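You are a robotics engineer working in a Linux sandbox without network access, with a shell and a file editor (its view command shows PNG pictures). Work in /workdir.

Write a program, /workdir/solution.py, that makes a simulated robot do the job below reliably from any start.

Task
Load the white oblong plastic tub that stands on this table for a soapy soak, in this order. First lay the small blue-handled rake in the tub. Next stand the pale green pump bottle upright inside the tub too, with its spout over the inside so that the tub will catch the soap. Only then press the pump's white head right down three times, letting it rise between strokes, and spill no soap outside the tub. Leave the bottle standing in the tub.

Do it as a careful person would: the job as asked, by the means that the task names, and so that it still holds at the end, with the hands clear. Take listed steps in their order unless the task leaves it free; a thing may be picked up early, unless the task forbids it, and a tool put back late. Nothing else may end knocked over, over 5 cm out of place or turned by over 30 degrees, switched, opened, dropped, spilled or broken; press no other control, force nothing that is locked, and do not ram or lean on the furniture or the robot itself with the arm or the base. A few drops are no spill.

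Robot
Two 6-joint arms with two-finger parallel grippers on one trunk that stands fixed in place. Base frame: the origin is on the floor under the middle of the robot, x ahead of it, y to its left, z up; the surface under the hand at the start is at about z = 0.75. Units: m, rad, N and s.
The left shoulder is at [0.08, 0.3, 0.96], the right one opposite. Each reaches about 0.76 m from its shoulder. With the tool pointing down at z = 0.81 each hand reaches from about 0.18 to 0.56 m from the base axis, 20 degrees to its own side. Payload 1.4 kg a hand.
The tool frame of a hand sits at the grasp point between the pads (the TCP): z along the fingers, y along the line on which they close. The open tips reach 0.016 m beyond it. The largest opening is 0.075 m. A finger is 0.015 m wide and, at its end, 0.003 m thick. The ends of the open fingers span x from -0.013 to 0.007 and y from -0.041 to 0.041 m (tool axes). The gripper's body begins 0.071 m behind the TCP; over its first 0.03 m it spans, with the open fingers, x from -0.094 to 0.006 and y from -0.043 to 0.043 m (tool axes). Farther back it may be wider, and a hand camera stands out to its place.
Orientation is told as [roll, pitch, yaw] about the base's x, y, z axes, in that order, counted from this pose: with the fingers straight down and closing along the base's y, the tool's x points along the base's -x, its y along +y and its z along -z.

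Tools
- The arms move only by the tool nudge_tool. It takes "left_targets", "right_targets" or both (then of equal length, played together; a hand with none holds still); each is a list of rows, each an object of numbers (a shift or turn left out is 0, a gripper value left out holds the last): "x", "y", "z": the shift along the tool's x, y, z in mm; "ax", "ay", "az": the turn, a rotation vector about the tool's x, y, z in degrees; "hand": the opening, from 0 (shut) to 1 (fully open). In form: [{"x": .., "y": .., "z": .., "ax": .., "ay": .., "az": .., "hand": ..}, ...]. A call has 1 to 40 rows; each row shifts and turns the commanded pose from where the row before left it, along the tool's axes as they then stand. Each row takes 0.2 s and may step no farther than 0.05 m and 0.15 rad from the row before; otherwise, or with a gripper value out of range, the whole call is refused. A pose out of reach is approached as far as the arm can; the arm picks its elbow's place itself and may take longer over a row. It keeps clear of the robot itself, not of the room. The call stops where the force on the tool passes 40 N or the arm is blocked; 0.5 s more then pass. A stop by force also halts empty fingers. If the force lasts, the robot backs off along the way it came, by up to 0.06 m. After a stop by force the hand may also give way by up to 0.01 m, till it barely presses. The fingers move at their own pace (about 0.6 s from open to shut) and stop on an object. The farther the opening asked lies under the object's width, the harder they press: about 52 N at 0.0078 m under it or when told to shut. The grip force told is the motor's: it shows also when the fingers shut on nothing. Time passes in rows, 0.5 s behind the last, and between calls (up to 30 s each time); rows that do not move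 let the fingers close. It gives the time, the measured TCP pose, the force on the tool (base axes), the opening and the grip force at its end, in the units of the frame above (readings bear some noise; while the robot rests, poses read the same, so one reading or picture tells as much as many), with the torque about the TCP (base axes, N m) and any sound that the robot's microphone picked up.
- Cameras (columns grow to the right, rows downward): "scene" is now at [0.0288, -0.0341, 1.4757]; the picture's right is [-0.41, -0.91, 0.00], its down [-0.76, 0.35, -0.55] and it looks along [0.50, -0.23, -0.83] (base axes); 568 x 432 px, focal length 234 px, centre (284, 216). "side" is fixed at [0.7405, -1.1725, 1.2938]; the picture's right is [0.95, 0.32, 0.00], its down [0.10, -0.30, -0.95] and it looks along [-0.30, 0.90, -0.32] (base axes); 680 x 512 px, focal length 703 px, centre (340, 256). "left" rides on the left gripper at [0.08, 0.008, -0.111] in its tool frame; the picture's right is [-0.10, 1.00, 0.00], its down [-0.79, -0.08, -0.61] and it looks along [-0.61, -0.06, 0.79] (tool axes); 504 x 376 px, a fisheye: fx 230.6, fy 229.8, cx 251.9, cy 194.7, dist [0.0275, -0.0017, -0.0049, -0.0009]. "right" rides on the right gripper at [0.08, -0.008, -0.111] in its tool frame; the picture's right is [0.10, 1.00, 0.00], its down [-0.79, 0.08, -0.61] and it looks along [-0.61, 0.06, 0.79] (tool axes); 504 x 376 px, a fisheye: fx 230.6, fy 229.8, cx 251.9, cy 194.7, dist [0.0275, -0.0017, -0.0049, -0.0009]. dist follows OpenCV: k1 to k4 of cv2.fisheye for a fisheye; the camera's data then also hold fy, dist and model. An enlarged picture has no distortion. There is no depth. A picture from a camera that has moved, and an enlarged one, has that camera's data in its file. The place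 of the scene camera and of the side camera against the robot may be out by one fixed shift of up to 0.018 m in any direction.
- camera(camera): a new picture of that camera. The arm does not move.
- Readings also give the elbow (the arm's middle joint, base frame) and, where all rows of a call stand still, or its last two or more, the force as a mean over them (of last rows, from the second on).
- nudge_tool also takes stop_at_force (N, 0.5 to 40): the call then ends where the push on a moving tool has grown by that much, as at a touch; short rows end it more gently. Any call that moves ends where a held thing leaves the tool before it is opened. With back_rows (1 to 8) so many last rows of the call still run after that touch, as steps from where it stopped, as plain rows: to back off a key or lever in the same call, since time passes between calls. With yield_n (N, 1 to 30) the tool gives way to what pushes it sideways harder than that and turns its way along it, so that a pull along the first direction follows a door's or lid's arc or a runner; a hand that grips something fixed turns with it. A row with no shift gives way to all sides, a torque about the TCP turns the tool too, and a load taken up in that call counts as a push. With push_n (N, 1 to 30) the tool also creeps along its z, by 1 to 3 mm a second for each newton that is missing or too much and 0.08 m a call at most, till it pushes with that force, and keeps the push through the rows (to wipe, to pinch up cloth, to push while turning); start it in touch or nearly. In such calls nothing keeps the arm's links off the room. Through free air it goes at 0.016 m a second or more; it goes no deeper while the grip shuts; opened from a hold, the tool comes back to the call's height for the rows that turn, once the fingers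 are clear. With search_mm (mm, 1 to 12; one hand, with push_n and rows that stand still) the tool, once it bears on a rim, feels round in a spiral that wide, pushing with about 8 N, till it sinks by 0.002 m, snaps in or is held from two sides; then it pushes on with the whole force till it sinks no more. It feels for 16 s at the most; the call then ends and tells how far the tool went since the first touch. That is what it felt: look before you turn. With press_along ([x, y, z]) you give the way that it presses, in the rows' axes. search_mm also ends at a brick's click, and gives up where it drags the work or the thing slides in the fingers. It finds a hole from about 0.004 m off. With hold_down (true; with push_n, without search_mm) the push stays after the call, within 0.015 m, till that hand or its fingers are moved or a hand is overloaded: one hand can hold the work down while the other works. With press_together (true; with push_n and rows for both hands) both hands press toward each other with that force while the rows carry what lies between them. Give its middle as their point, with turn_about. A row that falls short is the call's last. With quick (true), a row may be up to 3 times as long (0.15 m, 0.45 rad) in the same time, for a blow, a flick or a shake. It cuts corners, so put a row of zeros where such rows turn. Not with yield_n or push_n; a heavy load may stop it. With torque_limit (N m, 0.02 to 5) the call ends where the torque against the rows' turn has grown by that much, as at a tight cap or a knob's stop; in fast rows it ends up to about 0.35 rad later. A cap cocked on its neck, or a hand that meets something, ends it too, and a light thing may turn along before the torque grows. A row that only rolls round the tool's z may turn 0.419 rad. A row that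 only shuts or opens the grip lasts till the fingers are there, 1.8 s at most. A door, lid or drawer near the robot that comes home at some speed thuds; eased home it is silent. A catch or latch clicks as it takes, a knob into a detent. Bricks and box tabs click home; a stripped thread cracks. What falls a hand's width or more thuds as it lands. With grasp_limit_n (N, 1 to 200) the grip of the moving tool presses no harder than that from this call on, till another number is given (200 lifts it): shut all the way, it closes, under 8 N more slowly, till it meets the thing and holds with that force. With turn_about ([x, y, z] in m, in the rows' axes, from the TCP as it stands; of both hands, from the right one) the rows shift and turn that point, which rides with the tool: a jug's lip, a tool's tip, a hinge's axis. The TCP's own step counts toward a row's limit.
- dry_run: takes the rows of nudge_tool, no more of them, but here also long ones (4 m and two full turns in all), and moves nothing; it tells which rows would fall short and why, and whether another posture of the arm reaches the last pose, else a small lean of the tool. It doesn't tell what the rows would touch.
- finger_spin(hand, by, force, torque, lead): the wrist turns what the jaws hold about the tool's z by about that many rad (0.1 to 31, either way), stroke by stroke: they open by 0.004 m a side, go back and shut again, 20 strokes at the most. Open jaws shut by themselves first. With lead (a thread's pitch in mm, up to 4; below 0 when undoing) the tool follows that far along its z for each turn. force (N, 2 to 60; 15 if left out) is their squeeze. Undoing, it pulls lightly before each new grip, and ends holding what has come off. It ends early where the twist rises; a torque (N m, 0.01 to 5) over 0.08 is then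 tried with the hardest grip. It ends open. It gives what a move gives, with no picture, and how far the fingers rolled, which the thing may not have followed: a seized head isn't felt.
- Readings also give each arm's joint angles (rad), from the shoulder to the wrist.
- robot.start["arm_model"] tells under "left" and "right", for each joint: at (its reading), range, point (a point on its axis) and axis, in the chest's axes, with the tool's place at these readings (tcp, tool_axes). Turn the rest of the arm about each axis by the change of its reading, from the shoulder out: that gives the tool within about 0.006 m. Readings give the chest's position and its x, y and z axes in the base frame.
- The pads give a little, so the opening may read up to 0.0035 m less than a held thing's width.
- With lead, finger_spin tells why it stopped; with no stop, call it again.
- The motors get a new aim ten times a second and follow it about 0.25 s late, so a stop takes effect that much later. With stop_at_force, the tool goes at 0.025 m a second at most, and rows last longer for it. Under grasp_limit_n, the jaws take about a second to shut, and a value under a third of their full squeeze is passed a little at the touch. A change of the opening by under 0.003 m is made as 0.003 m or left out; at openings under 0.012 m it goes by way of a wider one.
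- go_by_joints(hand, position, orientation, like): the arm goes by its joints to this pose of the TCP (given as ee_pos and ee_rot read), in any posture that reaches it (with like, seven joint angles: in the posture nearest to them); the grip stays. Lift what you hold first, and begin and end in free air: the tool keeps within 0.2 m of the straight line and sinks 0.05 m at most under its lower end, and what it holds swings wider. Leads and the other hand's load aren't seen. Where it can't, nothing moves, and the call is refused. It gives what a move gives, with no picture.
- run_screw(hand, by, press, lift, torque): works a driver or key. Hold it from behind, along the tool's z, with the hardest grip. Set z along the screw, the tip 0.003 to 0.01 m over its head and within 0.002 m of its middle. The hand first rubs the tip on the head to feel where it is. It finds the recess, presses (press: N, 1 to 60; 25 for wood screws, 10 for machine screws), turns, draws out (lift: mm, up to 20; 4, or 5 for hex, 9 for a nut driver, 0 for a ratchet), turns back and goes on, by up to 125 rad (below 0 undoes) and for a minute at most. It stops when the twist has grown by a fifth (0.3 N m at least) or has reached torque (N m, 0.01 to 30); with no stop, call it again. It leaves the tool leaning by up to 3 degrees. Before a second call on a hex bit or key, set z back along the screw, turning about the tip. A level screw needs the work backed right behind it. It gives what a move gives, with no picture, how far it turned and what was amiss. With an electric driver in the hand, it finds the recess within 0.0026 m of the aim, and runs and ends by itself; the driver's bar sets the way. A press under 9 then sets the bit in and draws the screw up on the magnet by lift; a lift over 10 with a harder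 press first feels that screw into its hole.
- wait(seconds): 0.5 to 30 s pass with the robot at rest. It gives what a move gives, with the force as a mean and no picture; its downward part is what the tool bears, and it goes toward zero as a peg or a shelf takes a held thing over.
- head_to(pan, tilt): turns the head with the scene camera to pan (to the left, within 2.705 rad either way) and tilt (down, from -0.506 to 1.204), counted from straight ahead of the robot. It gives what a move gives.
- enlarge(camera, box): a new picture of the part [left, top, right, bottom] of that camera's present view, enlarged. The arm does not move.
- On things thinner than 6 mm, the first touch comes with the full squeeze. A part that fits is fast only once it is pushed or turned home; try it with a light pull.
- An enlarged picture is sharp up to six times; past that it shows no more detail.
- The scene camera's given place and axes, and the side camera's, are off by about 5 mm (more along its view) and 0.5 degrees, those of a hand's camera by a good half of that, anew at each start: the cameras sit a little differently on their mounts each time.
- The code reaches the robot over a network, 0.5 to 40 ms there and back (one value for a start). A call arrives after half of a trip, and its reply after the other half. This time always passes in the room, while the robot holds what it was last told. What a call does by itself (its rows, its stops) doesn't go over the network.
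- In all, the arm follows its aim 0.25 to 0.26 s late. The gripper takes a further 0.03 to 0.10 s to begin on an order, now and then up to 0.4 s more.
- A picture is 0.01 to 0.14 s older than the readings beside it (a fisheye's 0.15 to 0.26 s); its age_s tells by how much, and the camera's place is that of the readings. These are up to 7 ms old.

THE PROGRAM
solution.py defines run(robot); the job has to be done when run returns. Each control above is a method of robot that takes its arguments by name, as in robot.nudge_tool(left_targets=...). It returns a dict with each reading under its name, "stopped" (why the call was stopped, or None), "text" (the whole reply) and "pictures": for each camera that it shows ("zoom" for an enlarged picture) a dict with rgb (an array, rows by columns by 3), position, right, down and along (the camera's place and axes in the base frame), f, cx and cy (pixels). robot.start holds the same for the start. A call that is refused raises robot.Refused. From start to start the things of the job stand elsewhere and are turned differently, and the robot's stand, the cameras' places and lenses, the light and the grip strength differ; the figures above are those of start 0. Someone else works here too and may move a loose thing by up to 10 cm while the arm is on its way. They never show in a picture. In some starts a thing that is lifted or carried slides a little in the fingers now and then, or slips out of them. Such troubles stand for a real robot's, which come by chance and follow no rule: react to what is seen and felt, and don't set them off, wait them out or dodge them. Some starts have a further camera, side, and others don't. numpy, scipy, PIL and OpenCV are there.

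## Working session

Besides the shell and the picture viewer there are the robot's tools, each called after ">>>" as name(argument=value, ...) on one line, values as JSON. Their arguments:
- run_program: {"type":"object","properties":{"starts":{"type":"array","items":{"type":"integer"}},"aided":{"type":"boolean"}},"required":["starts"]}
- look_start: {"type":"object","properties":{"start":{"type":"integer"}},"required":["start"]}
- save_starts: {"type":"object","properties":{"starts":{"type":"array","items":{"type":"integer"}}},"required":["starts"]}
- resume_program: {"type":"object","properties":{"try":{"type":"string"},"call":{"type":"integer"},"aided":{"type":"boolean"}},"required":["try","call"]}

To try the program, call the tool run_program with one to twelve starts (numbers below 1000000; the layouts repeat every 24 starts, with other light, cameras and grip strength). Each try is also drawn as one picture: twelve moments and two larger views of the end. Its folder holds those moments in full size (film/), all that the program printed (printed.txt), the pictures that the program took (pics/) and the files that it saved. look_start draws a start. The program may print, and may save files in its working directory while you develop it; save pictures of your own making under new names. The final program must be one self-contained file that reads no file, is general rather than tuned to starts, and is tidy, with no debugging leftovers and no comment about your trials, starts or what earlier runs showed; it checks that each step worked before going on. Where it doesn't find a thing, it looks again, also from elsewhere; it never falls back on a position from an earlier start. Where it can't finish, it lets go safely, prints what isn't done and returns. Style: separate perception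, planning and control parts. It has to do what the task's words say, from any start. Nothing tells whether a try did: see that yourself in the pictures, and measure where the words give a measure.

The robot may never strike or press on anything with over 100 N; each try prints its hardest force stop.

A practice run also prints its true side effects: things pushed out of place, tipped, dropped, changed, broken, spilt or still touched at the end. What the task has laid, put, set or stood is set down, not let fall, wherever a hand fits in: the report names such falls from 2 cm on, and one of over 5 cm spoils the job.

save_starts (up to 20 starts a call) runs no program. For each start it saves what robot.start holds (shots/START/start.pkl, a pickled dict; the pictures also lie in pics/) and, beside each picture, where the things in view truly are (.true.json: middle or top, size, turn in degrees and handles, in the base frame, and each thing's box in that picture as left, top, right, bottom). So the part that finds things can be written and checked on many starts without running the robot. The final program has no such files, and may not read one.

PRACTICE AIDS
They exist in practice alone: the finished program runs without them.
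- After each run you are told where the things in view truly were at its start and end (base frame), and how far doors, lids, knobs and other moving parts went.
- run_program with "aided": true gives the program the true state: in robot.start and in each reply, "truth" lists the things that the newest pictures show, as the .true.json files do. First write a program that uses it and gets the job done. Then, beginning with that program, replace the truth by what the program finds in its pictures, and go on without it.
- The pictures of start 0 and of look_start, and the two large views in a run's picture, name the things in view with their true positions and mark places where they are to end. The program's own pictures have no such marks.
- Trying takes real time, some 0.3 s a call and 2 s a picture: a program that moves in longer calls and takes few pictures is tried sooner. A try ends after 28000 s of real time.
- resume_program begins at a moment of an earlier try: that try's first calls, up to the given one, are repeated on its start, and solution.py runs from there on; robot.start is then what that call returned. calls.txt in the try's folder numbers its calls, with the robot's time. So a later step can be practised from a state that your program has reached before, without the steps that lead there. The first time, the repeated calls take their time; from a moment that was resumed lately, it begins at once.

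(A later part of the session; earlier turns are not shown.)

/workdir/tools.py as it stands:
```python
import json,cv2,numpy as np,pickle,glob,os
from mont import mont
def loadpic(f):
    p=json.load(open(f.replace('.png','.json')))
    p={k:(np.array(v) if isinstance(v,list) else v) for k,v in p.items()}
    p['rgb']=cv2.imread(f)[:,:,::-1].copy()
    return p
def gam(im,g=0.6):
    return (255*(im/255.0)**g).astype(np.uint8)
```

```bash
cd /workdir; cat src/b_perception.py; cat dev.py; cat t1.py
```

```text
# ======================================================================================
# Perception
# ======================================================================================

class View:
    """A white-balanced picture and its camera, pinhole or fisheye."""

    def __init__(self, picture):
        u, _, vt = np.linalg.svd(np.array([picture[k] for k in ("right", "down", "along")]).T)
        self.pose = Pose(picture["position"], u @ vt)
        self.focal = np.array([picture["f"], picture.get("fy", picture["f"])])
        self.centre = np.array([picture["cx"], picture["cy"]]) - 0.5
        self.fisheye = np.array(picture["dist"]) if picture.get("model") == "fisheye" else None
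        rgb = cv2.GaussianBlur(np.asarray(picture["rgb"], np.float32), (0, 0), 0.8) + 1
        lit = rgb.mean(2) > 25
        if lit.any():
            rgb /= np.median((rgb / rgb[..., 1:2])[lit], 0)
        self.rgb, self.grey = rgb, rgb.mean(2)
        self.usable = np.ones(self.grey.shape, np.float32)
        if self.fisheye is not None:
            rows, columns = np.indices(self.grey.shape)
            out = np.hypot(columns - self.centre[0], rows - self.centre[1]) / self.focal[0]
            self.usable[out > 1.06] = 0

    def seen_from(self, pose):
        view = copy.copy(self)
        view.pose = pose
        return view

    def _distorted(self, angle):
        return angle * np.polyval([*self.fisheye[::-1], 1.0], angle ** 2)

    def project(self, points):
        local = (points - self.pose.pos) @ self.pose.rot
        if self.fisheye is None:
            return local[..., :2] / np.maximum(local[..., 2:], 1e-6) * self.focal + self.centre
        out = np.maximum(np.linalg.norm(local[..., :2], axis=-1), 1e-9)
        angle = np.minimum(np.arctan2(out, local[..., 2]), 1.45)
        return local[..., :2] * (self._distorted(angle) / out)[..., None] * self.focal + self.centre

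    def rays(self, pixels):
        flat = (np.asarray(pixels, float) - self.centre) / self.focal
        out = np.maximum(np.linalg.norm(flat, axis=-1, keepdims=True), 1e-9)
        if self.fisheye is None:
            angle = np.arctan(out)
        else:
            angle = out
            for _ in range(5):
                angle = angle * out / self._distorted(angle)
        return np.concatenate([flat / out * np.sin(angle), np.cos(angle)], -1) @ self.pose.rot.T

    def on_level(self, pixels, z):
        """Where the rays through these pixels meet the height z."""
        rays = self.rays(pixels)
        return self.pose.pos + rays * (z - self.pose.pos[2]) / np.minimum(rays[..., 2:], -1e-3)

    def pixel_size(self, point):
        return np.linalg.norm(point - self.pose.pos, axis=-1) / self.focal[0]

    def sample(self, points, *images):
        """The images' values at a two-dimensional array of points, and where they are usable."""
        pixels = np.clip(self.project(points), -9, 9999).astype(np.float32)
        values = [cv2.remap(image, pixels[..., 0], pixels[..., 1], cv2.INTER_LINEAR)
                  for image in (*images, self.usable)]
        return *values[:-1], values[-1] > 0.99

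    def hide(self, corners, margin):
        """Marks what lies behind a convex body as unusable."""
        share = np.linspace(0, 1, 5)[:, None, None, None]
        points = (share * corners[:, None] + (1 - share) * corners).reshape(-1, 3)
        hull = cv2.convexHull(np.round(self.project(points)).astype(np.int32))
        cv2.fillConvexPoly(self.usable, hull, 0)
        cv2.polylines(self.usable, [hull], True, 0, 2 * margin)

    def hide_hand(self, tool, gap):
        for sign in (-1, 1):
            for profile in (Hand.BLADE, Hand.TAIL):
                self.hide(tool.place(Hand.finger(profile, sign, gap)), 6)
        self.hide(tool.place(Hand.palm(gap) - 0.004 * UP), 3)
        self.hide(tool.place(rings((0.04, -0.07), (0.04, -0.16)) + [-0.044, 0, 0]), 3)


def solve_twist(jacobian, misses, scale, pull, sigma):
    """Robust least squares for a shift and a turn, which priors (pull, sigma) hold back."""
    free = np.flatnonzero(sigma)
    twist = np.zeros(6)
    prior = np.diag(1 / np.square(sigma[free]))
    for width in scale * np.array([4.0, 2.0, 1.5, 1.0, 1.0]):
        weight = 1 / (1 + np.square((misses - jacobian @ twist) / width))
        weighted = jacobian[:, free].T * weight / (3 * scale) ** 2
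        twist[free] = np.linalg.solve(weighted @ jacobian[:, free] + prior,
                                      weighted @ misses + prior @ pull[free])
    return twist


def twisted(pose, twist):
    return Pose(pose.pos + twist[:3], turn(twist[3:]) @ pose.rot)


def twist_between(start, end):
    return np.concatenate([end.pos - start.pos, turn_vector(end.rot @ start.rot.T)])


def peak_offset(before, at, after):
    return np.clip(0.5 * (before - after) / np.minimum(before - 2 * at + after, -1e-9), -0.5, 0.5)


class TableMap:
    """The table top's marbling, seen from above, in which a hand camera can locate itself."""
    CELL = 0.0015
    PATCH = 12

    def __init__(self, views):
        xs, ys = np.arange(0.15, 0.68, self.CELL), np.arange(-0.62, 0.62, self.CELL)
        self.points = np.stack(np.broadcast_arrays(xs[:, None], ys, TABLE_Z), -1)
        self.grey = np.zeros(self.points.shape[:2], np.float32)
        self.marbling = np.zeros_like(self.grey)
        self.tint = np.ones_like(self.grey)
        for view in views:
            grey, marbling, seen = self._from_above(view)
            inner = cv2.erode(seen.astype(np.uint8), np.ones((9, 9))) > 0
            tint, _ = view.sample(self.points, np.ptp(view.rgb, axis=2) / view.grey)
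            self.grey[inner], self.marbling[inner] = grey[inner], marbling[inner]
            self.tint[inner] = tint[inner]

    def _from_above(self, view):
        grey, seen = view.sample(self.points, view.grey)
        weight = seen.astype(np.float32)
        log = np.log(grey + 5) * weight

        def smooth(sigma):
            return (cv2.GaussianBlur(log, (0, 0), sigma)
                    / (cv2.GaussianBlur(weight, (0, 0), sigma) + 1e-3))

        return grey, (smooth(0.9) - smooth(6.0)) * weight, seen

    def _matches(self, view, search):
        """Pairs of table points: where the view puts a patch, and where the map has it."""
        _, marbling, seen = self._from_above(view)
        half, reach = self.PATCH, self.PATCH + int(search / self.CELL)
        seen &= view.pixel_size(self.points) * view.focal[0] < 0.5
        whole = cv2.erode(seen.astype(np.uint8), np.ones((2 * half + 1,) * 2), borderValue=0)
        pairs = []
        for i, j in np.argwhere(whole[::11, ::11]) * 11:
            patch = marbling[i - half:i + half + 1, j - half:j + half + 1]
            if np.abs(patch).max() > 0.45 or patch.std() < 0.022:
                continue
            top, left = max(0, i - reach), max(0, j - reach)
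            likeness = cv2.matchTemplate(self.marbling[top:i + reach + 1, left:j + reach + 1],
                                         patch, cv2.TM_CCOEFF_NORMED)
            a, b = np.unravel_index(likeness.argmax(), likeness.shape)
            if likeness[a, b] > 0.65 and 0 < a < len(likeness) - 1 and 0 < b < len(likeness.T) - 1:
                shift = [top + half + a - i + peak_offset(*likeness[a - 1:a + 2, b]),
                         left + half + b - j + peak_offset(*likeness[a, b - 1:b + 2]), 0]
                pairs.append([self.points[i, j], self.points[i, j] + self.CELL * np.array(shift)])
        return np.reshape(pairs, (-1, 2, 3))

    def locate(self, view, doubt):
        """The camera's true pose, or None. doubt is how far the view's pose may be out."""
        guess, sigma = view.pose, np.repeat([doubt, 0.03], 3)
        for search in (doubt + 0.025, 0.012, 0.005):
            pairs = self._matches(view, search)
            if len(pairs) < 12:
                return None
            pixels, points = view.project(pairs[:, 0]), pairs[:, 1]
            if search > 0.02:
                view = view.seen_from(view.pose.shifted(commonest(points - pairs[:, 0], 0.008)))
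            for scale in (3.0, 1.0, 0.5) if search > 0.02 else (0.5,):
                now = view.project(points)
                jacobian = np.stack([(view.seen_from(twisted(view.pose, 1e-5 * step))
                                      .project(points) - now).ravel() / 1e-5
                                     for step in np.eye(6)], 1)
                twist = solve_twist(jacobian, (pixels - now).ravel(), scale,
                                    twist_between(view.pose, guess), sigma)
                view = view.seen_from(twisted(view.pose, twist))
        agree = np.linalg.norm(view.project(points) - pixels, axis=1) < 1.0
        self.debug = (agree.sum(), len(agree))  #DBG
        if agree.sum() < max(16, 0.5 * len(agree)) or view.pose.angle(guess) > 0.2:
            return None
        return view.pose


def commonest(values, width):
    near = np.linalg.norm(values[:, None] - values, axis=-1) < width
    return values[near[near.sum(1).argmax()]].mean(0)


def silhouette(view, points, spacing):
    """Points on the outline of a convex body, and their outward normals across the rays."""
    axis = unit(points.mean(0) - view.pose.pos)
    first = unit(np.cross(axis, view.pose.rot[:, 1]))
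    rays = points - view.pose.pos
    flat = rays @ np.stack([first, np.cross(axis, first)], 1) / (rays @ axis)[:, None]
    flat *= np.mean(rays @ axis)
    hull = cv2.convexHull((1000 * flat).astype(np.float32), returnPoints=False)[:, 0]
    outline, along = resample(points[hull], spacing, flat[hull])
    normals = unit(np.cross(outline - view.pose.pos, along))
    return outline, normals * np.sign(np.sum(normals * (outline - points.mean(0)), 1))[:, None]


def ray_clearance(view, points, pose, distance, reach):
    """The least distance to a body on the rays through the points, within reach towards the eye."""
    steps = np.linspace(0.02, 1, 50)[:, None, None] * reach
    return distance(pose.local(points + steps * unit(view.pose.pos - points))).min(0)


def cross_sections(view, points, normals, reach, *images):
    """The images along the normals, in half-pixel steps."""
    step = view.pixel_size(points.mean(0)) / 2
    count = int(reach / step) + 7
    offsets = step * np.arange(-count, count + 1)
    *values, usable = view.sample(points[:, None] + offsets[:, None] * normals[:, None], *images)
    return offsets, usable, *values


def best_edges(offsets, strength, reach):
    """In each row the offset of the strongest near edge, and whether there is one."""
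    peaks = (strength >= np.roll(strength, 1, 1)) & (strength >= np.roll(strength, -1, 1))
    score = peaks * strength * np.maximum(1 - 0.6 * np.square(offsets / reach), 0)
    score[:, :6] = score[:, -6:] = 0
    rows, best = np.arange(len(score)), np.clip(score.argmax(1), 1, len(offsets) - 2)
    fine = peak_offset(*(strength[rows, best + k] for k in (-1, 0, 1)))
    return offsets[best] + fine * (offsets[1] - offsets[0]), score[rows, best] > 0, best


def across(values, by):
    """Each sample's inner neighbour and outer neighbour."""
    return np.roll(values, by, 1), np.roll(values, -by, 1)


@dataclass
class Edges:
    """Outline points of a thing and how far along their normals the picture shows them."""
    points: np.ndarray
    normals: np.ndarray
    offsets: np.ndarray
    found: np.ndarray
    pixel: np.ndarray

    @property
    def matched(self):
        return self.found & (np.abs(self.offsets) < np.maximum(1.5 * self.pixel, 0.0012))


@dataclass
class Colour:
    """A hue, as the ranges of log(green / red) and log(blue / green)."""
    green_red: tuple
    blue_green: tuple
    channel: int

    def mask(self, view):
        red, green, blue = np.moveaxis(np.log(cv2.GaussianBlur(view.rgb, (0, 0), 0.8) + 1), 2, 0)
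        return ((green - red > self.green_red[0]) & (green - red < self.green_red[1])
                & (blue - green > self.blue_green[0]) & (blue - green < self.blue_green[1])
                & (view.grey > 12) & (view.usable > 0))

    def blobs(self, view):
        """The pixels of each patch of this colour, the largest first."""
        mask = cv2.morphologyEx(self.mask(view).astype(np.uint8), cv2.MORPH_OPEN, np.ones((3, 3)))
        _, labels, stats, _ = cv2.connectedComponentsWithStats(mask)
        order = np.argsort(-stats[1:, cv2.CC_STAT_AREA])[:6] + 1
        return [np.argwhere(labels == k)[:, ::-1] for k in order]

    def edges(self, view, points, normals, reach):
        """Where this colour ends along the normals."""
        chroma = view.rgb[..., self.channel] - view.rgb[..., 0]
        offsets, usable, chroma, grey = cross_sections(view, points, normals, reach, chroma,
                                                       view.grey)
        inner, outer = across(chroma / np.maximum(grey, 8), 5)
        ends = (inner > 0.6 * self.green_red[0] + 0.03) & (outer < 0.6 * inner)
        ends &= np.logical_and(*across(usable, 4))
        fall = np.subtract(*across(chroma, 2))
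        offset, found, best = best_edges(offsets, np.maximum(fall, 0), reach)
        masked, masked_found, _ = best_edges(offsets, np.maximum(fall, 0) * ends, reach)
        plain = found & ends[np.arange(len(best)), best]
        seen = usable[:, len(offsets) // 2]
        return Edges(points[seen], normals[seen], np.where(plain, offset, masked)[seen],
                     (plain | masked_found)[seen], view.pixel_size(points[seen]))


PALE_GREEN = Colour((0.15, 0.48), (-0.21, 0.02), 1)
BLUE = Colour((0.26, 0.80), (0.11, 0.37), 2)
NO_EDGES = Edges(np.zeros((0, 3)), np.zeros((0, 3)), np.zeros(0), np.zeros(0, bool), np.zeros(0))


def clear_of_tub(view, points, tub):
    if tub is None:
        return np.ones(len(points), bool)
    return ray_clearance(view, points, tub, Tub.distance, 0.15) > 0.001


def rake_edges(view, pose, reach, tub=None):
    points, normals = silhouette(view, pose.place(Rake.BODY), 0.002)
    keep = clear_of_tub(view, points, tub)
    return BLUE.edges(view, points[keep], normals[keep], reach) if keep.any() else NO_EDGES


def bottle_edges(view, pose, reach, tub=None):
    """The green body's outline, against the room and against the white collar and head."""
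    points, normals = silhouette(view, pose.place(Bottle.BODY), 0.003)

    def pump_distance(local):
        return np.minimum(Bottle.neck_distance(local), Bottle.spout_distance(local))

    keep = ray_clearance(view, points, pose, pump_distance, 0.15) > 0.002
    parts = [(points[keep & clear_of_tub(view, points, tub)],
              normals[keep & clear_of_tub(view, points, tub)])]
    for part in (Bottle.COLLAR, Bottle.HEAD):
        points, normals = silhouette(view, pose.place(part), 0.002)
        beside = points + 0.003 * normals
        keep = ray_clearance(view, beside, pose, Bottle.body_distance, -0.15) < -0.001
        for way in (-0.1, 0.1):
            keep &= ray_clearance(view, beside, pose, pump_distance, way) > 0.001
        parts.append((points[keep], -normals[keep]))
    return PALE_GREEN.edges(view, *(np.concatenate(p) for p in zip(*parts)), reach)


def tub_edges(view, pose, reach, tub=None):
    """The rim is a bright line: grey falls off outside of it and inside of it."""
    flat, outward = rounded_outline(Tub.HALF - Tub.WALL / 2, Tub.CORNER - Tub.WALL / 2, 0.005)
    points = pose.place(np.column_stack([flat, np.full(len(flat), Tub.HEIGHT)]))
    outward = np.column_stack([outward, np.zeros(len(flat))]) @ pose.rot.T
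    normals = unit(np.cross(points - view.pose.pos, np.cross(pose.rot[:, 2], outward)))
    slant = np.sum(normals * outward, 1)
    normals *= np.sign(slant)[:, None]
    offsets, usable, grey = cross_sections(view, points, normals, reach, view.grey)
    fall = np.subtract(*across(grey, 2))
    rows = np.arange(len(points))
    bright = np.maximum(*across(grey, 3))
    clear = np.logical_and(*across(usable, 4)) & (np.abs(fall) > 0.025 * bright + 1)
    clear &= bright > 0.45 * np.percentile(view.grey, 95)
    offset, found, best = best_edges(offsets, np.sqrt(np.abs(fall)) * clear, reach)
    pixel = view.pixel_size(points)
    offset -= np.sign(fall[rows, best]) * np.maximum(Tub.WALL / 2 * np.abs(slant), 0.6 * pixel)
    seen = usable[:, len(offsets) // 2]
    return Edges(points[seen], normals[seen], offset[seen], found[seen], pixel[seen])


RESTING = np.array([0.03, 0.03, 0.0, 0.0, 0.0, 0.5])
LOOSE = np.array([0.03, 0.03, 0.03, 0.4, 0.4, 0.5])


@dataclass
class Fit:
    pose: Pose
    edges: Edges

    @property
    def share(self):
        """How much of the outline that should show does show."""
        return self.edges.matched.sum() / max(len(self.edges.points), 25)


def fit_outline(edges_of, views, guess, sigma=RESTING, tub=None,
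                reaches=(0.012, 0.008, 0.005, 0.003)):
    """Moves a thing's model till its outline lies on the edges in the views."""
    def gather(pose, reach):
        parts = [edges_of(view, pose, reach, tub) for view in views]
        return Edges(*(np.concatenate(f) for f in zip(*(vars(p).values() for p in parts))))

    pose = guess
    for reach in reaches:
        edges = gather(pose, reach)
        jacobian = np.hstack([edges.normals, np.cross(edges.points - pose.pos, edges.normals)])
        pixel = np.maximum(edges.pixel, 0.0005)
        twist = solve_twist((jacobian / pixel[:, None])[edges.found],
                            (edges.offsets / pixel)[edges.found], max(0.6, 200 * reach),
                            twist_between(pose, guess), sigma)
        pose = twisted(pose, twist)
    return Fit(pose, gather(pose, reaches[-1]))


def on_table(point):
    return 0.15 < point[0] < 0.75 and abs(point[1]) < 0.62


def floor_under(point, tub):
    """The height of the table, or of the tub's floor."""
    if tub is not None and Tub.inside(tub.local(point[None]))[0] > 0:
        return tub.pos[2] + Tub.FLOOR
    return TABLE_Z


def blob_area(view, blob, z):
    middle = view.on_level(blob.mean(0), z)
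    return middle, len(blob) * view.pixel_size(middle) ** 2


def best_fit(fits, least):
    fits = [fit for fit in fits if fit.share >= least]
    return max(fits, key=lambda fit: fit.share, default=None)


def find_rake(view, tub=None):
    """The blue handle, wherever it lies flat. Which end has the tines is left open."""
    fits = []
    for blob in BLUE.blobs(view):
        middle, area = blob_area(view, blob, TABLE_Z + Rake.HALF[2])
        if on_table(middle) and 2e-4 < area < 5e-3:
            flat = view.on_level(blob, TABLE_Z + Rake.HALF[2])[:, :2]
            long_axis = np.linalg.eigh(np.cov(flat.T))[1][:, 1]
            guess = Pose.level(*flat.mean(0), floor_under(middle, tub),
                               np.arctan2(long_axis[1], long_axis[0]))
            fits.append(fit_outline(rake_edges, [view], guess, tub=tub))
    return best_fit(fits, 0.5)


def find_bottle(view, tub=None):
    """The bottle, wherever it stands. Which broad side has the spout is left open."""
    fits = []
    for blob in PALE_GREEN.blobs(view):
        middle, area = blob_area(view, blob, TABLE_Z + Bottle.HALF[2])
        if on_table(middle) and 1e-3 < area < 3e-2:
            for yaw in np.arange(4) * np.pi / 4:
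                guess = Pose.level(*middle[:2], floor_under(middle, tub), yaw)
                fits.append(fit_outline(bottle_edges, [view], guess, tub=tub,
                                        reaches=(0.025, 0.015, 0.01, 0.006, 0.004, 0.003)))
    return best_fit(fits, 0.5)


def find_tub(views):
    """The tub: the place and turn at which a bright area has an edge along all four sides."""
    cell, size, middle = 0.003, 360, np.array([0.45, 0.0])
    half = np.round(Tub.HALF / cell).astype(int)
    along, aside = (np.indices((size, size)) - size // 2) * cell
    local = np.stack([along, aside, np.zeros_like(along)], -1)
    greys = [cv2.GaussianBlur(view.grey, (0, 0), 0.7) for view in views]
    places = []
    for yaw in np.radians(np.arange(0, 180, 3)):
        frame = Pose.level(*middle, TABLE_Z + Tub.HEIGHT, yaw)
        edge, bright = np.zeros((2, size, size), np.float32), np.zeros((size, size), np.float32)
        for view, grey in zip(views, greys):
            grey, seen = view.sample(frame.place(local), grey)
            seen = cv2.erode(seen.astype(np.uint8), np.ones((5, 5))) > 0
            slopes = np.abs(np.gradient(np.log(grey + 5)))
            edge = np.maximum(edge, seen * np.clip((slopes - slopes[::-1]) / 0.035, 0, 1))
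            bright = np.maximum(bright, seen * np.clip(grey / white_level(view) * 4 - 1.6, 0, 1))
        ends = cv2.blur(cv2.dilate(edge[0], np.ones((3, 1))), (2 * half[1] - 10, 1))
        flanks = cv2.blur(cv2.dilate(edge[1], np.ones((1, 3))), (1, 2 * half[0] - 10))
        sides = [np.roll(ends, k * half[0], 0) for k in (-1, 1)]
        sides += [np.roll(flanks, k * half[1], 1) for k in (-1, 1)]
        score = np.prod(np.add(sides, 0.15), 0) * cv2.blur(bright, tuple(2 * half[::-1])) ** 3
        at = np.unravel_index(score.argmax(), score.shape)
        places.append((score[at], Pose.level(*frame.place(local[at])[0, :2], TABLE_Z, yaw)))
    places.sort(key=lambda place: -place[0])
    return best_fit([fit_outline(tub_edges, views, guess, RESTING + [0, 0, 0.02, 0, 0, 0])
                     for _, guess in places[:4] if on_table(guess.pos)], 0.45)


def white_level(view):
    return np.percentile(view.grey, 95)


def half_turned(pose):
    return pose @ Pose(rot=yaw_turn(np.pi))


def with_tines(view, pose):
    """The rake's pose with x to the end at which the picture shows thin wires."""
    x, share = np.meshgrid(np.linspace(Rake.HALF[0] + 0.006, Rake.TINES_END - 0.004, 24),
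                           np.linspace(-1, 1, 40), indexing="ij")
    fan = np.stack([x, share * Rake.half_width(x), np.full_like(x, 0.009)], -1)
    log = np.log(view.grey + 5)
    fine = log - cv2.GaussianBlur(log, (0, 0), 1.6)

    def wires(candidate):
        values, _ = view.sample(candidate.place(fan), fine)
        return np.median(cv2.blur(values, (1, 5)).std(1))

    return max(pose, half_turned(pose), key=wires)


def with_spout(view, pose):
    """The bottle's pose with x to the side on which the picture shows the spout's two edges."""
    def spout(candidate):
        a, b = candidate.place(Bottle.SPOUT)
        points = a + np.linspace(0.35, 0.95, 16)[:, None] * (b - a)
        normals = unit(np.cross(points - view.pose.pos, b - a))
        offsets, _, grey = cross_sections(view, points, normals, 0.008, np.log(view.grey + 5))
        slope = np.abs(np.median(np.subtract(*across(grey, 2)), 0))
        return sum(np.sqrt(slope[np.abs(offsets - k * Bottle.SPOUT_RADIUS) < 0.0025].max())
                   for k in (-1, 1))

    return max(pose, half_turned(pose), key=spout)


def same_way_round(pose, known):
    """The pose or its half turn, whichever is nearer to the known one."""
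    return min(pose, half_turned(pose), key=known.angle)
import glob,os
for f in sorted(glob.glob('/workdir/src/[a-e]_*.py')): exec(compile(open(f).read(),f,'exec'))
from tools import *
def draw(view,fits,scale=2,box=None,g=0.7):
    im=cv2.resize(gam(np.clip(view.rgb,0,255)[:,:,::-1]*(0.6+0.4*view.usable[...,None]),g),None,fx=scale,fy=scale,interpolation=cv2.INTER_CUBIC)
    allp=[]
    for f in fits:
        if f is None: continue
        e=f.edges
        for u,m,fo in zip((view.project(e.points)+0.5)*scale-0.5,e.matched,e.found):
            cv2.circle(im,(int(round(u[0])),int(round(u[1]))),1,(0,255,0) if m else((0,200,255) if fo else (0,0,255)),-1);allp.append(u)
    if box=='auto' and allp:
        a=np.array(allp);l,t=np.maximum(a.min(0)-50,0).astype(int);r,b=(a.max(0)+50).astype(int);im=im[t:b,l:r]
    return im
def tr(truth,name):
    t=[x for x in truth if x['name']==name and 'centre' in x]
    if not t:
        t=[x for x in truth if x['name']==name and 'top' in x]
        return Pose.level(*t[0]['top'][:2],t[0]['top'][2]-0.003,np.radians(t[0]['yaw'])) if t else None
    t=t[0];yaw=np.radians(t['yaw'])
    if 'bottle' in name: return Pose.level(*t['centre'][:2],t['foot_top_z'][0],yaw-np.pi/2)
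    if 'rake' in name: return Pose.level(*t['centre'][:2],t['foot_top_z'][0],yaw)@Pose([-0.02,0,0])
    return Pose.level(*t['centre'][:2],t['foot_top_z'][0],yaw)
RK,TB,BT='brush-cleaning rake','soaking tub','refill pump bottle'
def ps(p): return 'None' if p is None else f"({p.pos[0]:.4f},{p.pos[1]:.4f},{p.pos[2]:.4f} y{np.degrees(p.yaw):.1f} t{np.degrees(p.tilt):.1f})"
from dev import *
import time
ims=[]
for st in (1,5,8):
    L=pickle.load(open(f'runs/005_start{st}/log.pkl','rb'));D={l['tag']:l for l in L}
    V={k:View(D[k]['pic']) for k in('mapL','mapR','bottle','rake','tub','full')};T=D['full']['truth']
    t=time.time();f=find_tub([V['mapL'],V['mapR']]);print('tub',ps(f.pose),f.share,time.time()-t)
    f=fit_outline(tub_edges,[V['tub']],f.pose,RESTING+[0,0,0.02,0,0,0]);print('   ',ps(f.pose),f.share,ps(tr(T,TB)));ims.append(draw(V['tub'],[f],1))
    dz=f.pose.pos[2]-0.75
    V={k:v.seen_from(v.pose.shifted(-dz*UP)) for k,v in V.items()}
    t=time.time();f=find_bottle(V['bottle']);print('bot',ps(with_spout(V['bottle'],f.pose)),f.share,ps(tr(T,BT)),time.time()-t);ims.append(draw(V['bottle'],[f],1))
    t=time.time();f=find_rake(V['rake']);print('rak',ps(with_tines(V['rake'],f.pose)),f.share,ps(tr(T,RK)),time.time()-t);ims.append(draw(V['rake'],[f],1))
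mont(ims,'v/a.png',3)
```

```bash
cd /workdir; cat src/base0.py src/exp1.py; cat summ.py; cat tools.py mont.py; python t1.py; cat shots/1/pics/000_scene.true.json | head -c 3000
```

```text
import numpy as np, cv2, pickle
from scipy.spatial.transform import Rotation
DOWN=np.diag([-1.0,1.0,-1.0])
def rz(a): return Rotation.from_rotvec([0,0,a]).as_matrix()
def tool_rot(heading,lean):
    return rz(heading)@Rotation.from_rotvec([0,-lean,0]).as_matrix()@DOWN
def pose_of(r,side):
    return np.array(r[side+'_ee_pos']),Rotation.from_euler('xyz',r[side+'_ee_rot']).as_matrix()@DOWN
class Bot:
    def __init__(s,robot):
        s.robot=robot;s.r=robot.start;s.log=[]
        s.cmd={h:pose_of(s.r,h) for h in('left','right')}
    def pose(s,h): return pose_of(s.r,h)
    def rows(s,h,p,R,step=0.03,turn=0.12,hand=None,n=None):
        p0,R0=s.cmd[h]
        rv=Rotation.from_matrix(R0.T@R).as_rotvec()
        n=n or int(max(1,np.ceil(np.linalg.norm(p-p0)/step),np.ceil(np.linalg.norm(rv)/turn)))
        out=[];Rc=R0
        for i in range(n):
            d=Rc.T@(p-p0)/n*1000;a=np.degrees(rv/n)
            row=dict(x=d[0],y=d[1],z=d[2],ax=a[0],ay=a[1],az=a[2])
            if hand is not None: row['hand']=hand
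            out.append({k:float(v) for k,v in row.items()});Rc=Rc@Rotation.from_rotvec(rv/n).as_matrix()
        s.cmd[h]=(np.array(p,float),R)
        return out
    def go(s,h,p,R,step=0.03,turn=0.12,hand=None,n=None,**kw):
        p=np.array(p,float)
        s.r=s.robot.nudge_tool(**{h+'_targets':s.rows(h,p,R,step,turn,hand,n)},**kw)
        q,Q=s.pose(h)
        print(h,'go',p.round(3),'err',((q-p)*1000).round(1),np.degrees(Rotation.from_matrix(Q@R.T).as_rotvec()).round(1),'F',s.r[h+'_wrist_force'],'gap',s.r[h+'_finger_gap'],s.r[h+'_finger_force'],s.r['stopped'],s.r['time_s'])
        return s.r
    def snap(s,cam,tag=''):
        r=s.robot.camera(camera=cam);s.log.append(dict(tag=tag,cam=cam,pic=r['pictures'][cam],read={k:v for k,v in s.r.items() if k not in('pictures','text')},truth=r.get('truth')));return r
    def zoom(s,cam,X,half,tag=''):
        p=s.views[cam];d=np.array(X)-p['position']
        c=np.array([p['cx']+p['f']*d@p['right']/(d@p['along']),p['cy']+p['f']*d@p['down']/(d@p['along'])])
        H,W=p['rgb'].shape[:2]; c=np.clip(c,[half*1.33+1,half+1],[W-half*1.33-1,H-half-1])
        r=s.robot.enlarge(camera=cam,box=[int(c[0]-half*1.33),int(c[1]-half),int(c[0]+half*1.33),int(c[1]+half)])
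        s.log.append(dict(tag=tag,cam=cam+'zoom',pic=r['pictures']['zoom'],read={k:v for k,v in s.r.items() if k not in('pictures','text')},truth=r.get('truth')));return r
    def save(s): pickle.dump(s.log,open('log.pkl','wb'))
def run(robot):
    b=Bot(robot);T={t['name']:t for t in robot.start['truth']}
    b.views=dict(robot.start['pictures'])
    tub=np.array(T['soaking tub']['centre']);bot=np.array(T['refill pump bottle']['centre']);rake=np.array(T['brush-cleaning rake']['centre'])
    try:
        b.snap('left','start');b.snap('right','start')
        for h,sg in(('left',1),('right',-1)):
            b.go(h,[0.38,0.3*sg,0.98],tool_rot(0,0.2)); b.go(h,[0.28,0.52*sg,0.98],tool_rot(0.8*sg,0.2))
        b.r=robot.head_to(pan=0,tilt=1.05)
        b.views['scene']=b.snap('scene','full')['pictures']['scene']
        b.zoom('scene',[0.42,0.22,0.75],75,'mapL');b.zoom('scene',[0.42,-0.15,0.75],75,'mapR')
        b.zoom('scene',bot+[0,0,0.03],40,'bottle');b.zoom('scene',rake,36,'rake');b.zoom('scene',tub,55,'tub')
        for h,sg in(('left',1),('right',-1)):
            b.go(h,[0.36,0.3*sg,1.0],tool_rot(0,0.3))
            for (p,hd,ln) in [((0.36,0.25,0.97),0,0),((0.36,0.25,0.88),0,0),((0.36,0.25,0.88),-1.4,0),((0.36,0.25,0.88),1.4,0),((0.36,0.25,0.97),0,0.6),((0.36,0.1,0.97),-0.6,0.0),((0.42,0.05,0.98),-0.6,0.4),((0.45,-0.05,0.98),-0.7,0.6),((0.42,-0.1,0.98),-0.8,0.8),((0.40,0.0,0.98),0.4,0.3),((0.36,0.05,0.98),-1.8,0.3)]:
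                p=np.array(p)*[1,sg,1]
                if h=='right': p[2]=max(p[2],0.9)
                b.go(h,p,tool_rot(hd*sg,ln));b.snap(h,'pose')
            b.go(h,[0.36,0.3*sg,1.0],tool_rot(0,0.3))
            if h=='left' and 'side' in b.views:
                c=b.views['side']['position'];P=np.array([0.38,0.3,0.95]);a=np.arctan2(*(c-P)[1::-1])
                for da in(-np.pi/2,0,np.pi/2,np.pi,-np.pi):
                    hd=(a+da+np.pi)%(2*np.pi)-np.pi
                    if abs(hd)<2.05 and da!=np.pi:
                        for g in(1.0,0.0):
                            b.go(h,P,tool_rot(hd,0),hand=g);b.go(h,P,tool_rot(hd,0),hand=g,n=3);b.zoom('side',P+[0,0,0.06],130,'grip')
                b.go(h,P,tool_rot(0,0),hand=1.0)
            b.go(h,[0.28,0.52*sg,0.98],tool_rot(0.8*sg,0.2))
    finally: b.save()
import pickle,json,glob
for s in range(40):
    d=pickle.load(open(f'shots/{s}/start.pkl','rb'))
    th={}
    for f in glob.glob(f'shots/{s}/pics/*.true.json'):
        for t in json.load(open(f))['things']:
            th.setdefault(t['name'],{}).update(t)
    r=th.get('brush-cleaning rake',{});t=th.get('soaking tub',{});b=th.get('refill pump bottle',{});p=th.get("refill bottle's pump",{})
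    print(s,'R',r.get('centre'),r.get('yaw'),'T',t.get('centre'),t.get('yaw'),'B',b.get('centre'),b.get('yaw'),'P',p.get('centre'),p.get('handles'),d['head pan, tilt'],d['left_ee_pos'],list(d['pictures']))
    print('   ',r.get('size'),t.get('size'),b.get('size'),[ (k,v.get('centre')[:2]) for k,v in th.items() if 'drawer' not in k and k not in('brush-cleaning rake','soaking tub','refill pump bottle',"refill bottle's pump")])
import json,cv2,numpy as np,pickle,glob,os
from mont import mont
def loadpic(f):
    p=json.load(open(f.replace('.png','.json')))
    p={k:(np.array(v) if isinstance(v,list) else v) for k,v in p.items()}
    p['rgb']=cv2.imread(f)[:,:,::-1].copy()
    return p
def gam(im,g=0.6):
    return (255*(im/255.0)**g).astype(np.uint8)
import sys,cv2,numpy as np
def mont(files,out,cols,scale=1.0,labels=None):
    ims=[cv2.imread(f) if isinstance(f,str) else f for f in files]
    h=max(i.shape[0] for i in ims);w=max(i.shape[1] for i in ims)
    rows=(len(ims)+cols-1)//cols
    M=np.zeros((rows*h,cols*w,3),np.uint8)
    for k,i in enumerate(ims):
        i=i.copy()
        if labels: cv2.putText(i,str(labels[k]),(5,20),0,0.6,(0,255,255),1)
        M[k//cols*h:k//cols*h+i.shape[0],k%cols*w:k%cols*w+i.shape[1]]=i
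    if scale!=1: M=cv2.resize(M,None,fx=scale,fy=scale,interpolation=cv2.INTER_AREA if scale<1 else cv2.INTER_CUBIC)
    cv2.imwrite(out,M)
if __name__=='__main__':
    mont(sys.argv[4:],sys.argv[1],int(sys.argv[2]),float(sys.argv[3]),[f.split('/')[-1] for f in sys.argv[4:]])
tub (0.4342,-0.1505,0.7378 y56.3 t0.0) 0.9739583333333334 1.4467096328735352
    (0.4343,-0.1507,0.7373 y56.4 t0.0) 0.975 (0.4420,-0.1650,0.7500 y-124.0 t0.0)
bot (0.4812,0.0727,0.7500 y82.9 t0.0) 1.0 (0.4890,0.0570,0.7500 y83.0 t0.0) 0.2309556007385254
rak (0.3357,0.2239,0.7500 y-23.4 t0.0) 1.0 (0.3477,0.2081,0.7500 y-24.0 t0.0) 0.01262664794921875
tub (0.4582,-0.2296,0.7482 y94.8 t0.0) 0.9789473684210527 1.2251935005187988
    (0.4584,-0.2298,0.7480 y94.8 t0.0) 0.99375 (0.4640,-0.2380,0.7500 y-84.0 t0.0)
bot (0.4274,0.0639,0.7500 y-23.5 t0.0) 1.0 (0.4280,0.0540,0.7500 y-22.0 t0.0) 0.2290208339691162
rak (0.4496,0.2213,0.7500 y87.2 t0.0) 1.0 (0.4483,0.2110,0.7500 y88.0 t0.0) 0.012626409530639648
tub (0.5151,-0.1841,0.7463 y160.2 t0.0) 0.9512195121951219 1.17744779586792
    (0.5153,-0.1843,0.7454 y160.2 t0.0) 0.95625 (0.5180,-0.1770,0.7500 y160.0 t0.0)
bot (0.5394,0.0433,0.7500 y-149.4 t0.0) 0.8898305084745762 (0.5400,0.0500,0.7500 y-150.0 t0.0) 0.2266223430633545
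rak (0.3942,0.0356,0.7500 y-173.2 t0.0) 0.898876404494382 (0.3959,0.0424,0.7500 y-173.0 t0.0) 0.013110876083374023
{"time_s": 0.0, "things": [{"name": "brush-cleaning rake", "centre": [0.366, 0.2, 0.757], "size": [0.122, 0.038, 0.014], "yaw": -24.0, "tilt": 0, "foot_top_z": [0.75, 0.764], "box": [176, 270, 208, 314]}, {"name": "soaking tub", "top": [0.442, -0.165, 0.753], "size": [0.25, 0.13], "yaw": -124.0}, {"name": "refill pump bottle", "centre": [0.489, 0.057, 0.813], "size": [0.075, 0.056, 0.127], "yaw": 173.0, "tilt": 0, "foot_top_z": [0.75, 0.877], "box": [231, 218, 257, 258]}, {"name": "refill bottle's pump", "centre": [0.49, 0.068, 0.909], "handles": [[0.489, 0.057, 0.921]], "moves": "slides", "axis": [0.0, 0.0, -1.0], "now": -0.0, "shut_open": [0.0, 0.013], "box": [210, 208, 246, 224]}, {"name": "soaking tub", "centre": [0.442, -0.165, 0.787], "size": [0.27, 0.15, 0.075], "yaw": -124.0, "tilt": 0, "foot_top_z": [0.75, 0.825], "box": [273, 206, 385, 298]}, {"name": "sponge", "centre": [0.6, 0.4, 0.766], "corners": [[0.645, 0.37, 0.779], [0.645, 0.43, 0.753], [0.555, 0.43, 0.753], [0.555, 0.37, 0.753]], "top_z": 0.782}, {"name": "old toothbrush", "centre": [0.61, 0.165, 0.758], "size": [0.19, 0.015, 0.017], "yaw": -10.0, "tilt": 0, "foot_top_z": [0.75, 0.767], "handles": [[0.573, 0.171, 0.754]], "box": [202, 191, 220, 242]}, {"name": "lilac hairbrush", "centre": [0.656, 0.31, 0.764], "size": [0.224, 0.048, 0.029], "yaw": 3.0, "tilt": 0, "foot_top_z": [0.75, 0.779], "box": [156, 178, 175, 237]}, {"name": "top left table drawer", "centre": [0.456, 0.436, 0.619], "handles": [[0.258, 0.437, 0.659]], "moves": "slides", "axis": [-1.0, 0.0, 0.0], "now": 0.0, "shut_open": [0.0, 0.344], "box": [55, 334, 198, 356]}, {"name": "top right table drawer", "centre": [0.456, -0.444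, 0.619], "handles": [[0.258, -0.444, 0.659]], "moves": "slides", "axis": [-1.0, 0.0, 0.0], "now": 0.0, "shut_open": [0.0, 0.344], "box": [347, 311, 468, 329]}, {"name": "mint hairbrush", "centre": [0.726, -0.348, 0.764], "size": [0.224, 0.048, 0.029], "yaw": 6.0, "tilt": 0, "foot_top_z": [0.75, 0.779], "box": [350, 154, 377, 195]}, {"name": "plastic cup", "centre": [0.755, 0.4, 0.8], "size": [0.074, 0.072, 0.1], "yaw": -90.0, "tilt": 0, "foot_top_z": [0.75, 0.85], "box": [126, 156, 152, 193]}, {"name": "flat hair tangle", "centre": [0.767, -0.345, 0.782], "corners": [[0.769, -0.359, 0.78], [0.769, -0.334, 0.782], [0.763, -0.332, 0.781], [0.764, -0.359, 0.779]], "top_z": 0.786}, {"name": "centre table drawer", "centre": [0.456, -0.005, 0.618], "handles": [[0.258, -0.005, 0.659]], "moves": "slides", "axis": [-1.0, 0.0, 0.0], "now": 0.0, "shut_open": [0.0, 0.344], "box": [193, 321, 351, 342]}, {"name": "pink hairbrush", "centre": [0.729, -0.468, 0.764], "size": [0.224, 0.048, 0.029], "yaw": -5.0, "tilt": 0, "foot_top_z": [0.75, 0.779]}, {"name": "hair dryer plug", "centre": [0.628, 0.625, 0.791], "size": [0.036, 0.04, 0.041], "yaw": -90.0, "tilt": 0, "foot_top_z": [0.77, 0.811], "box": [43, 207, 59, 221]}]}
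```

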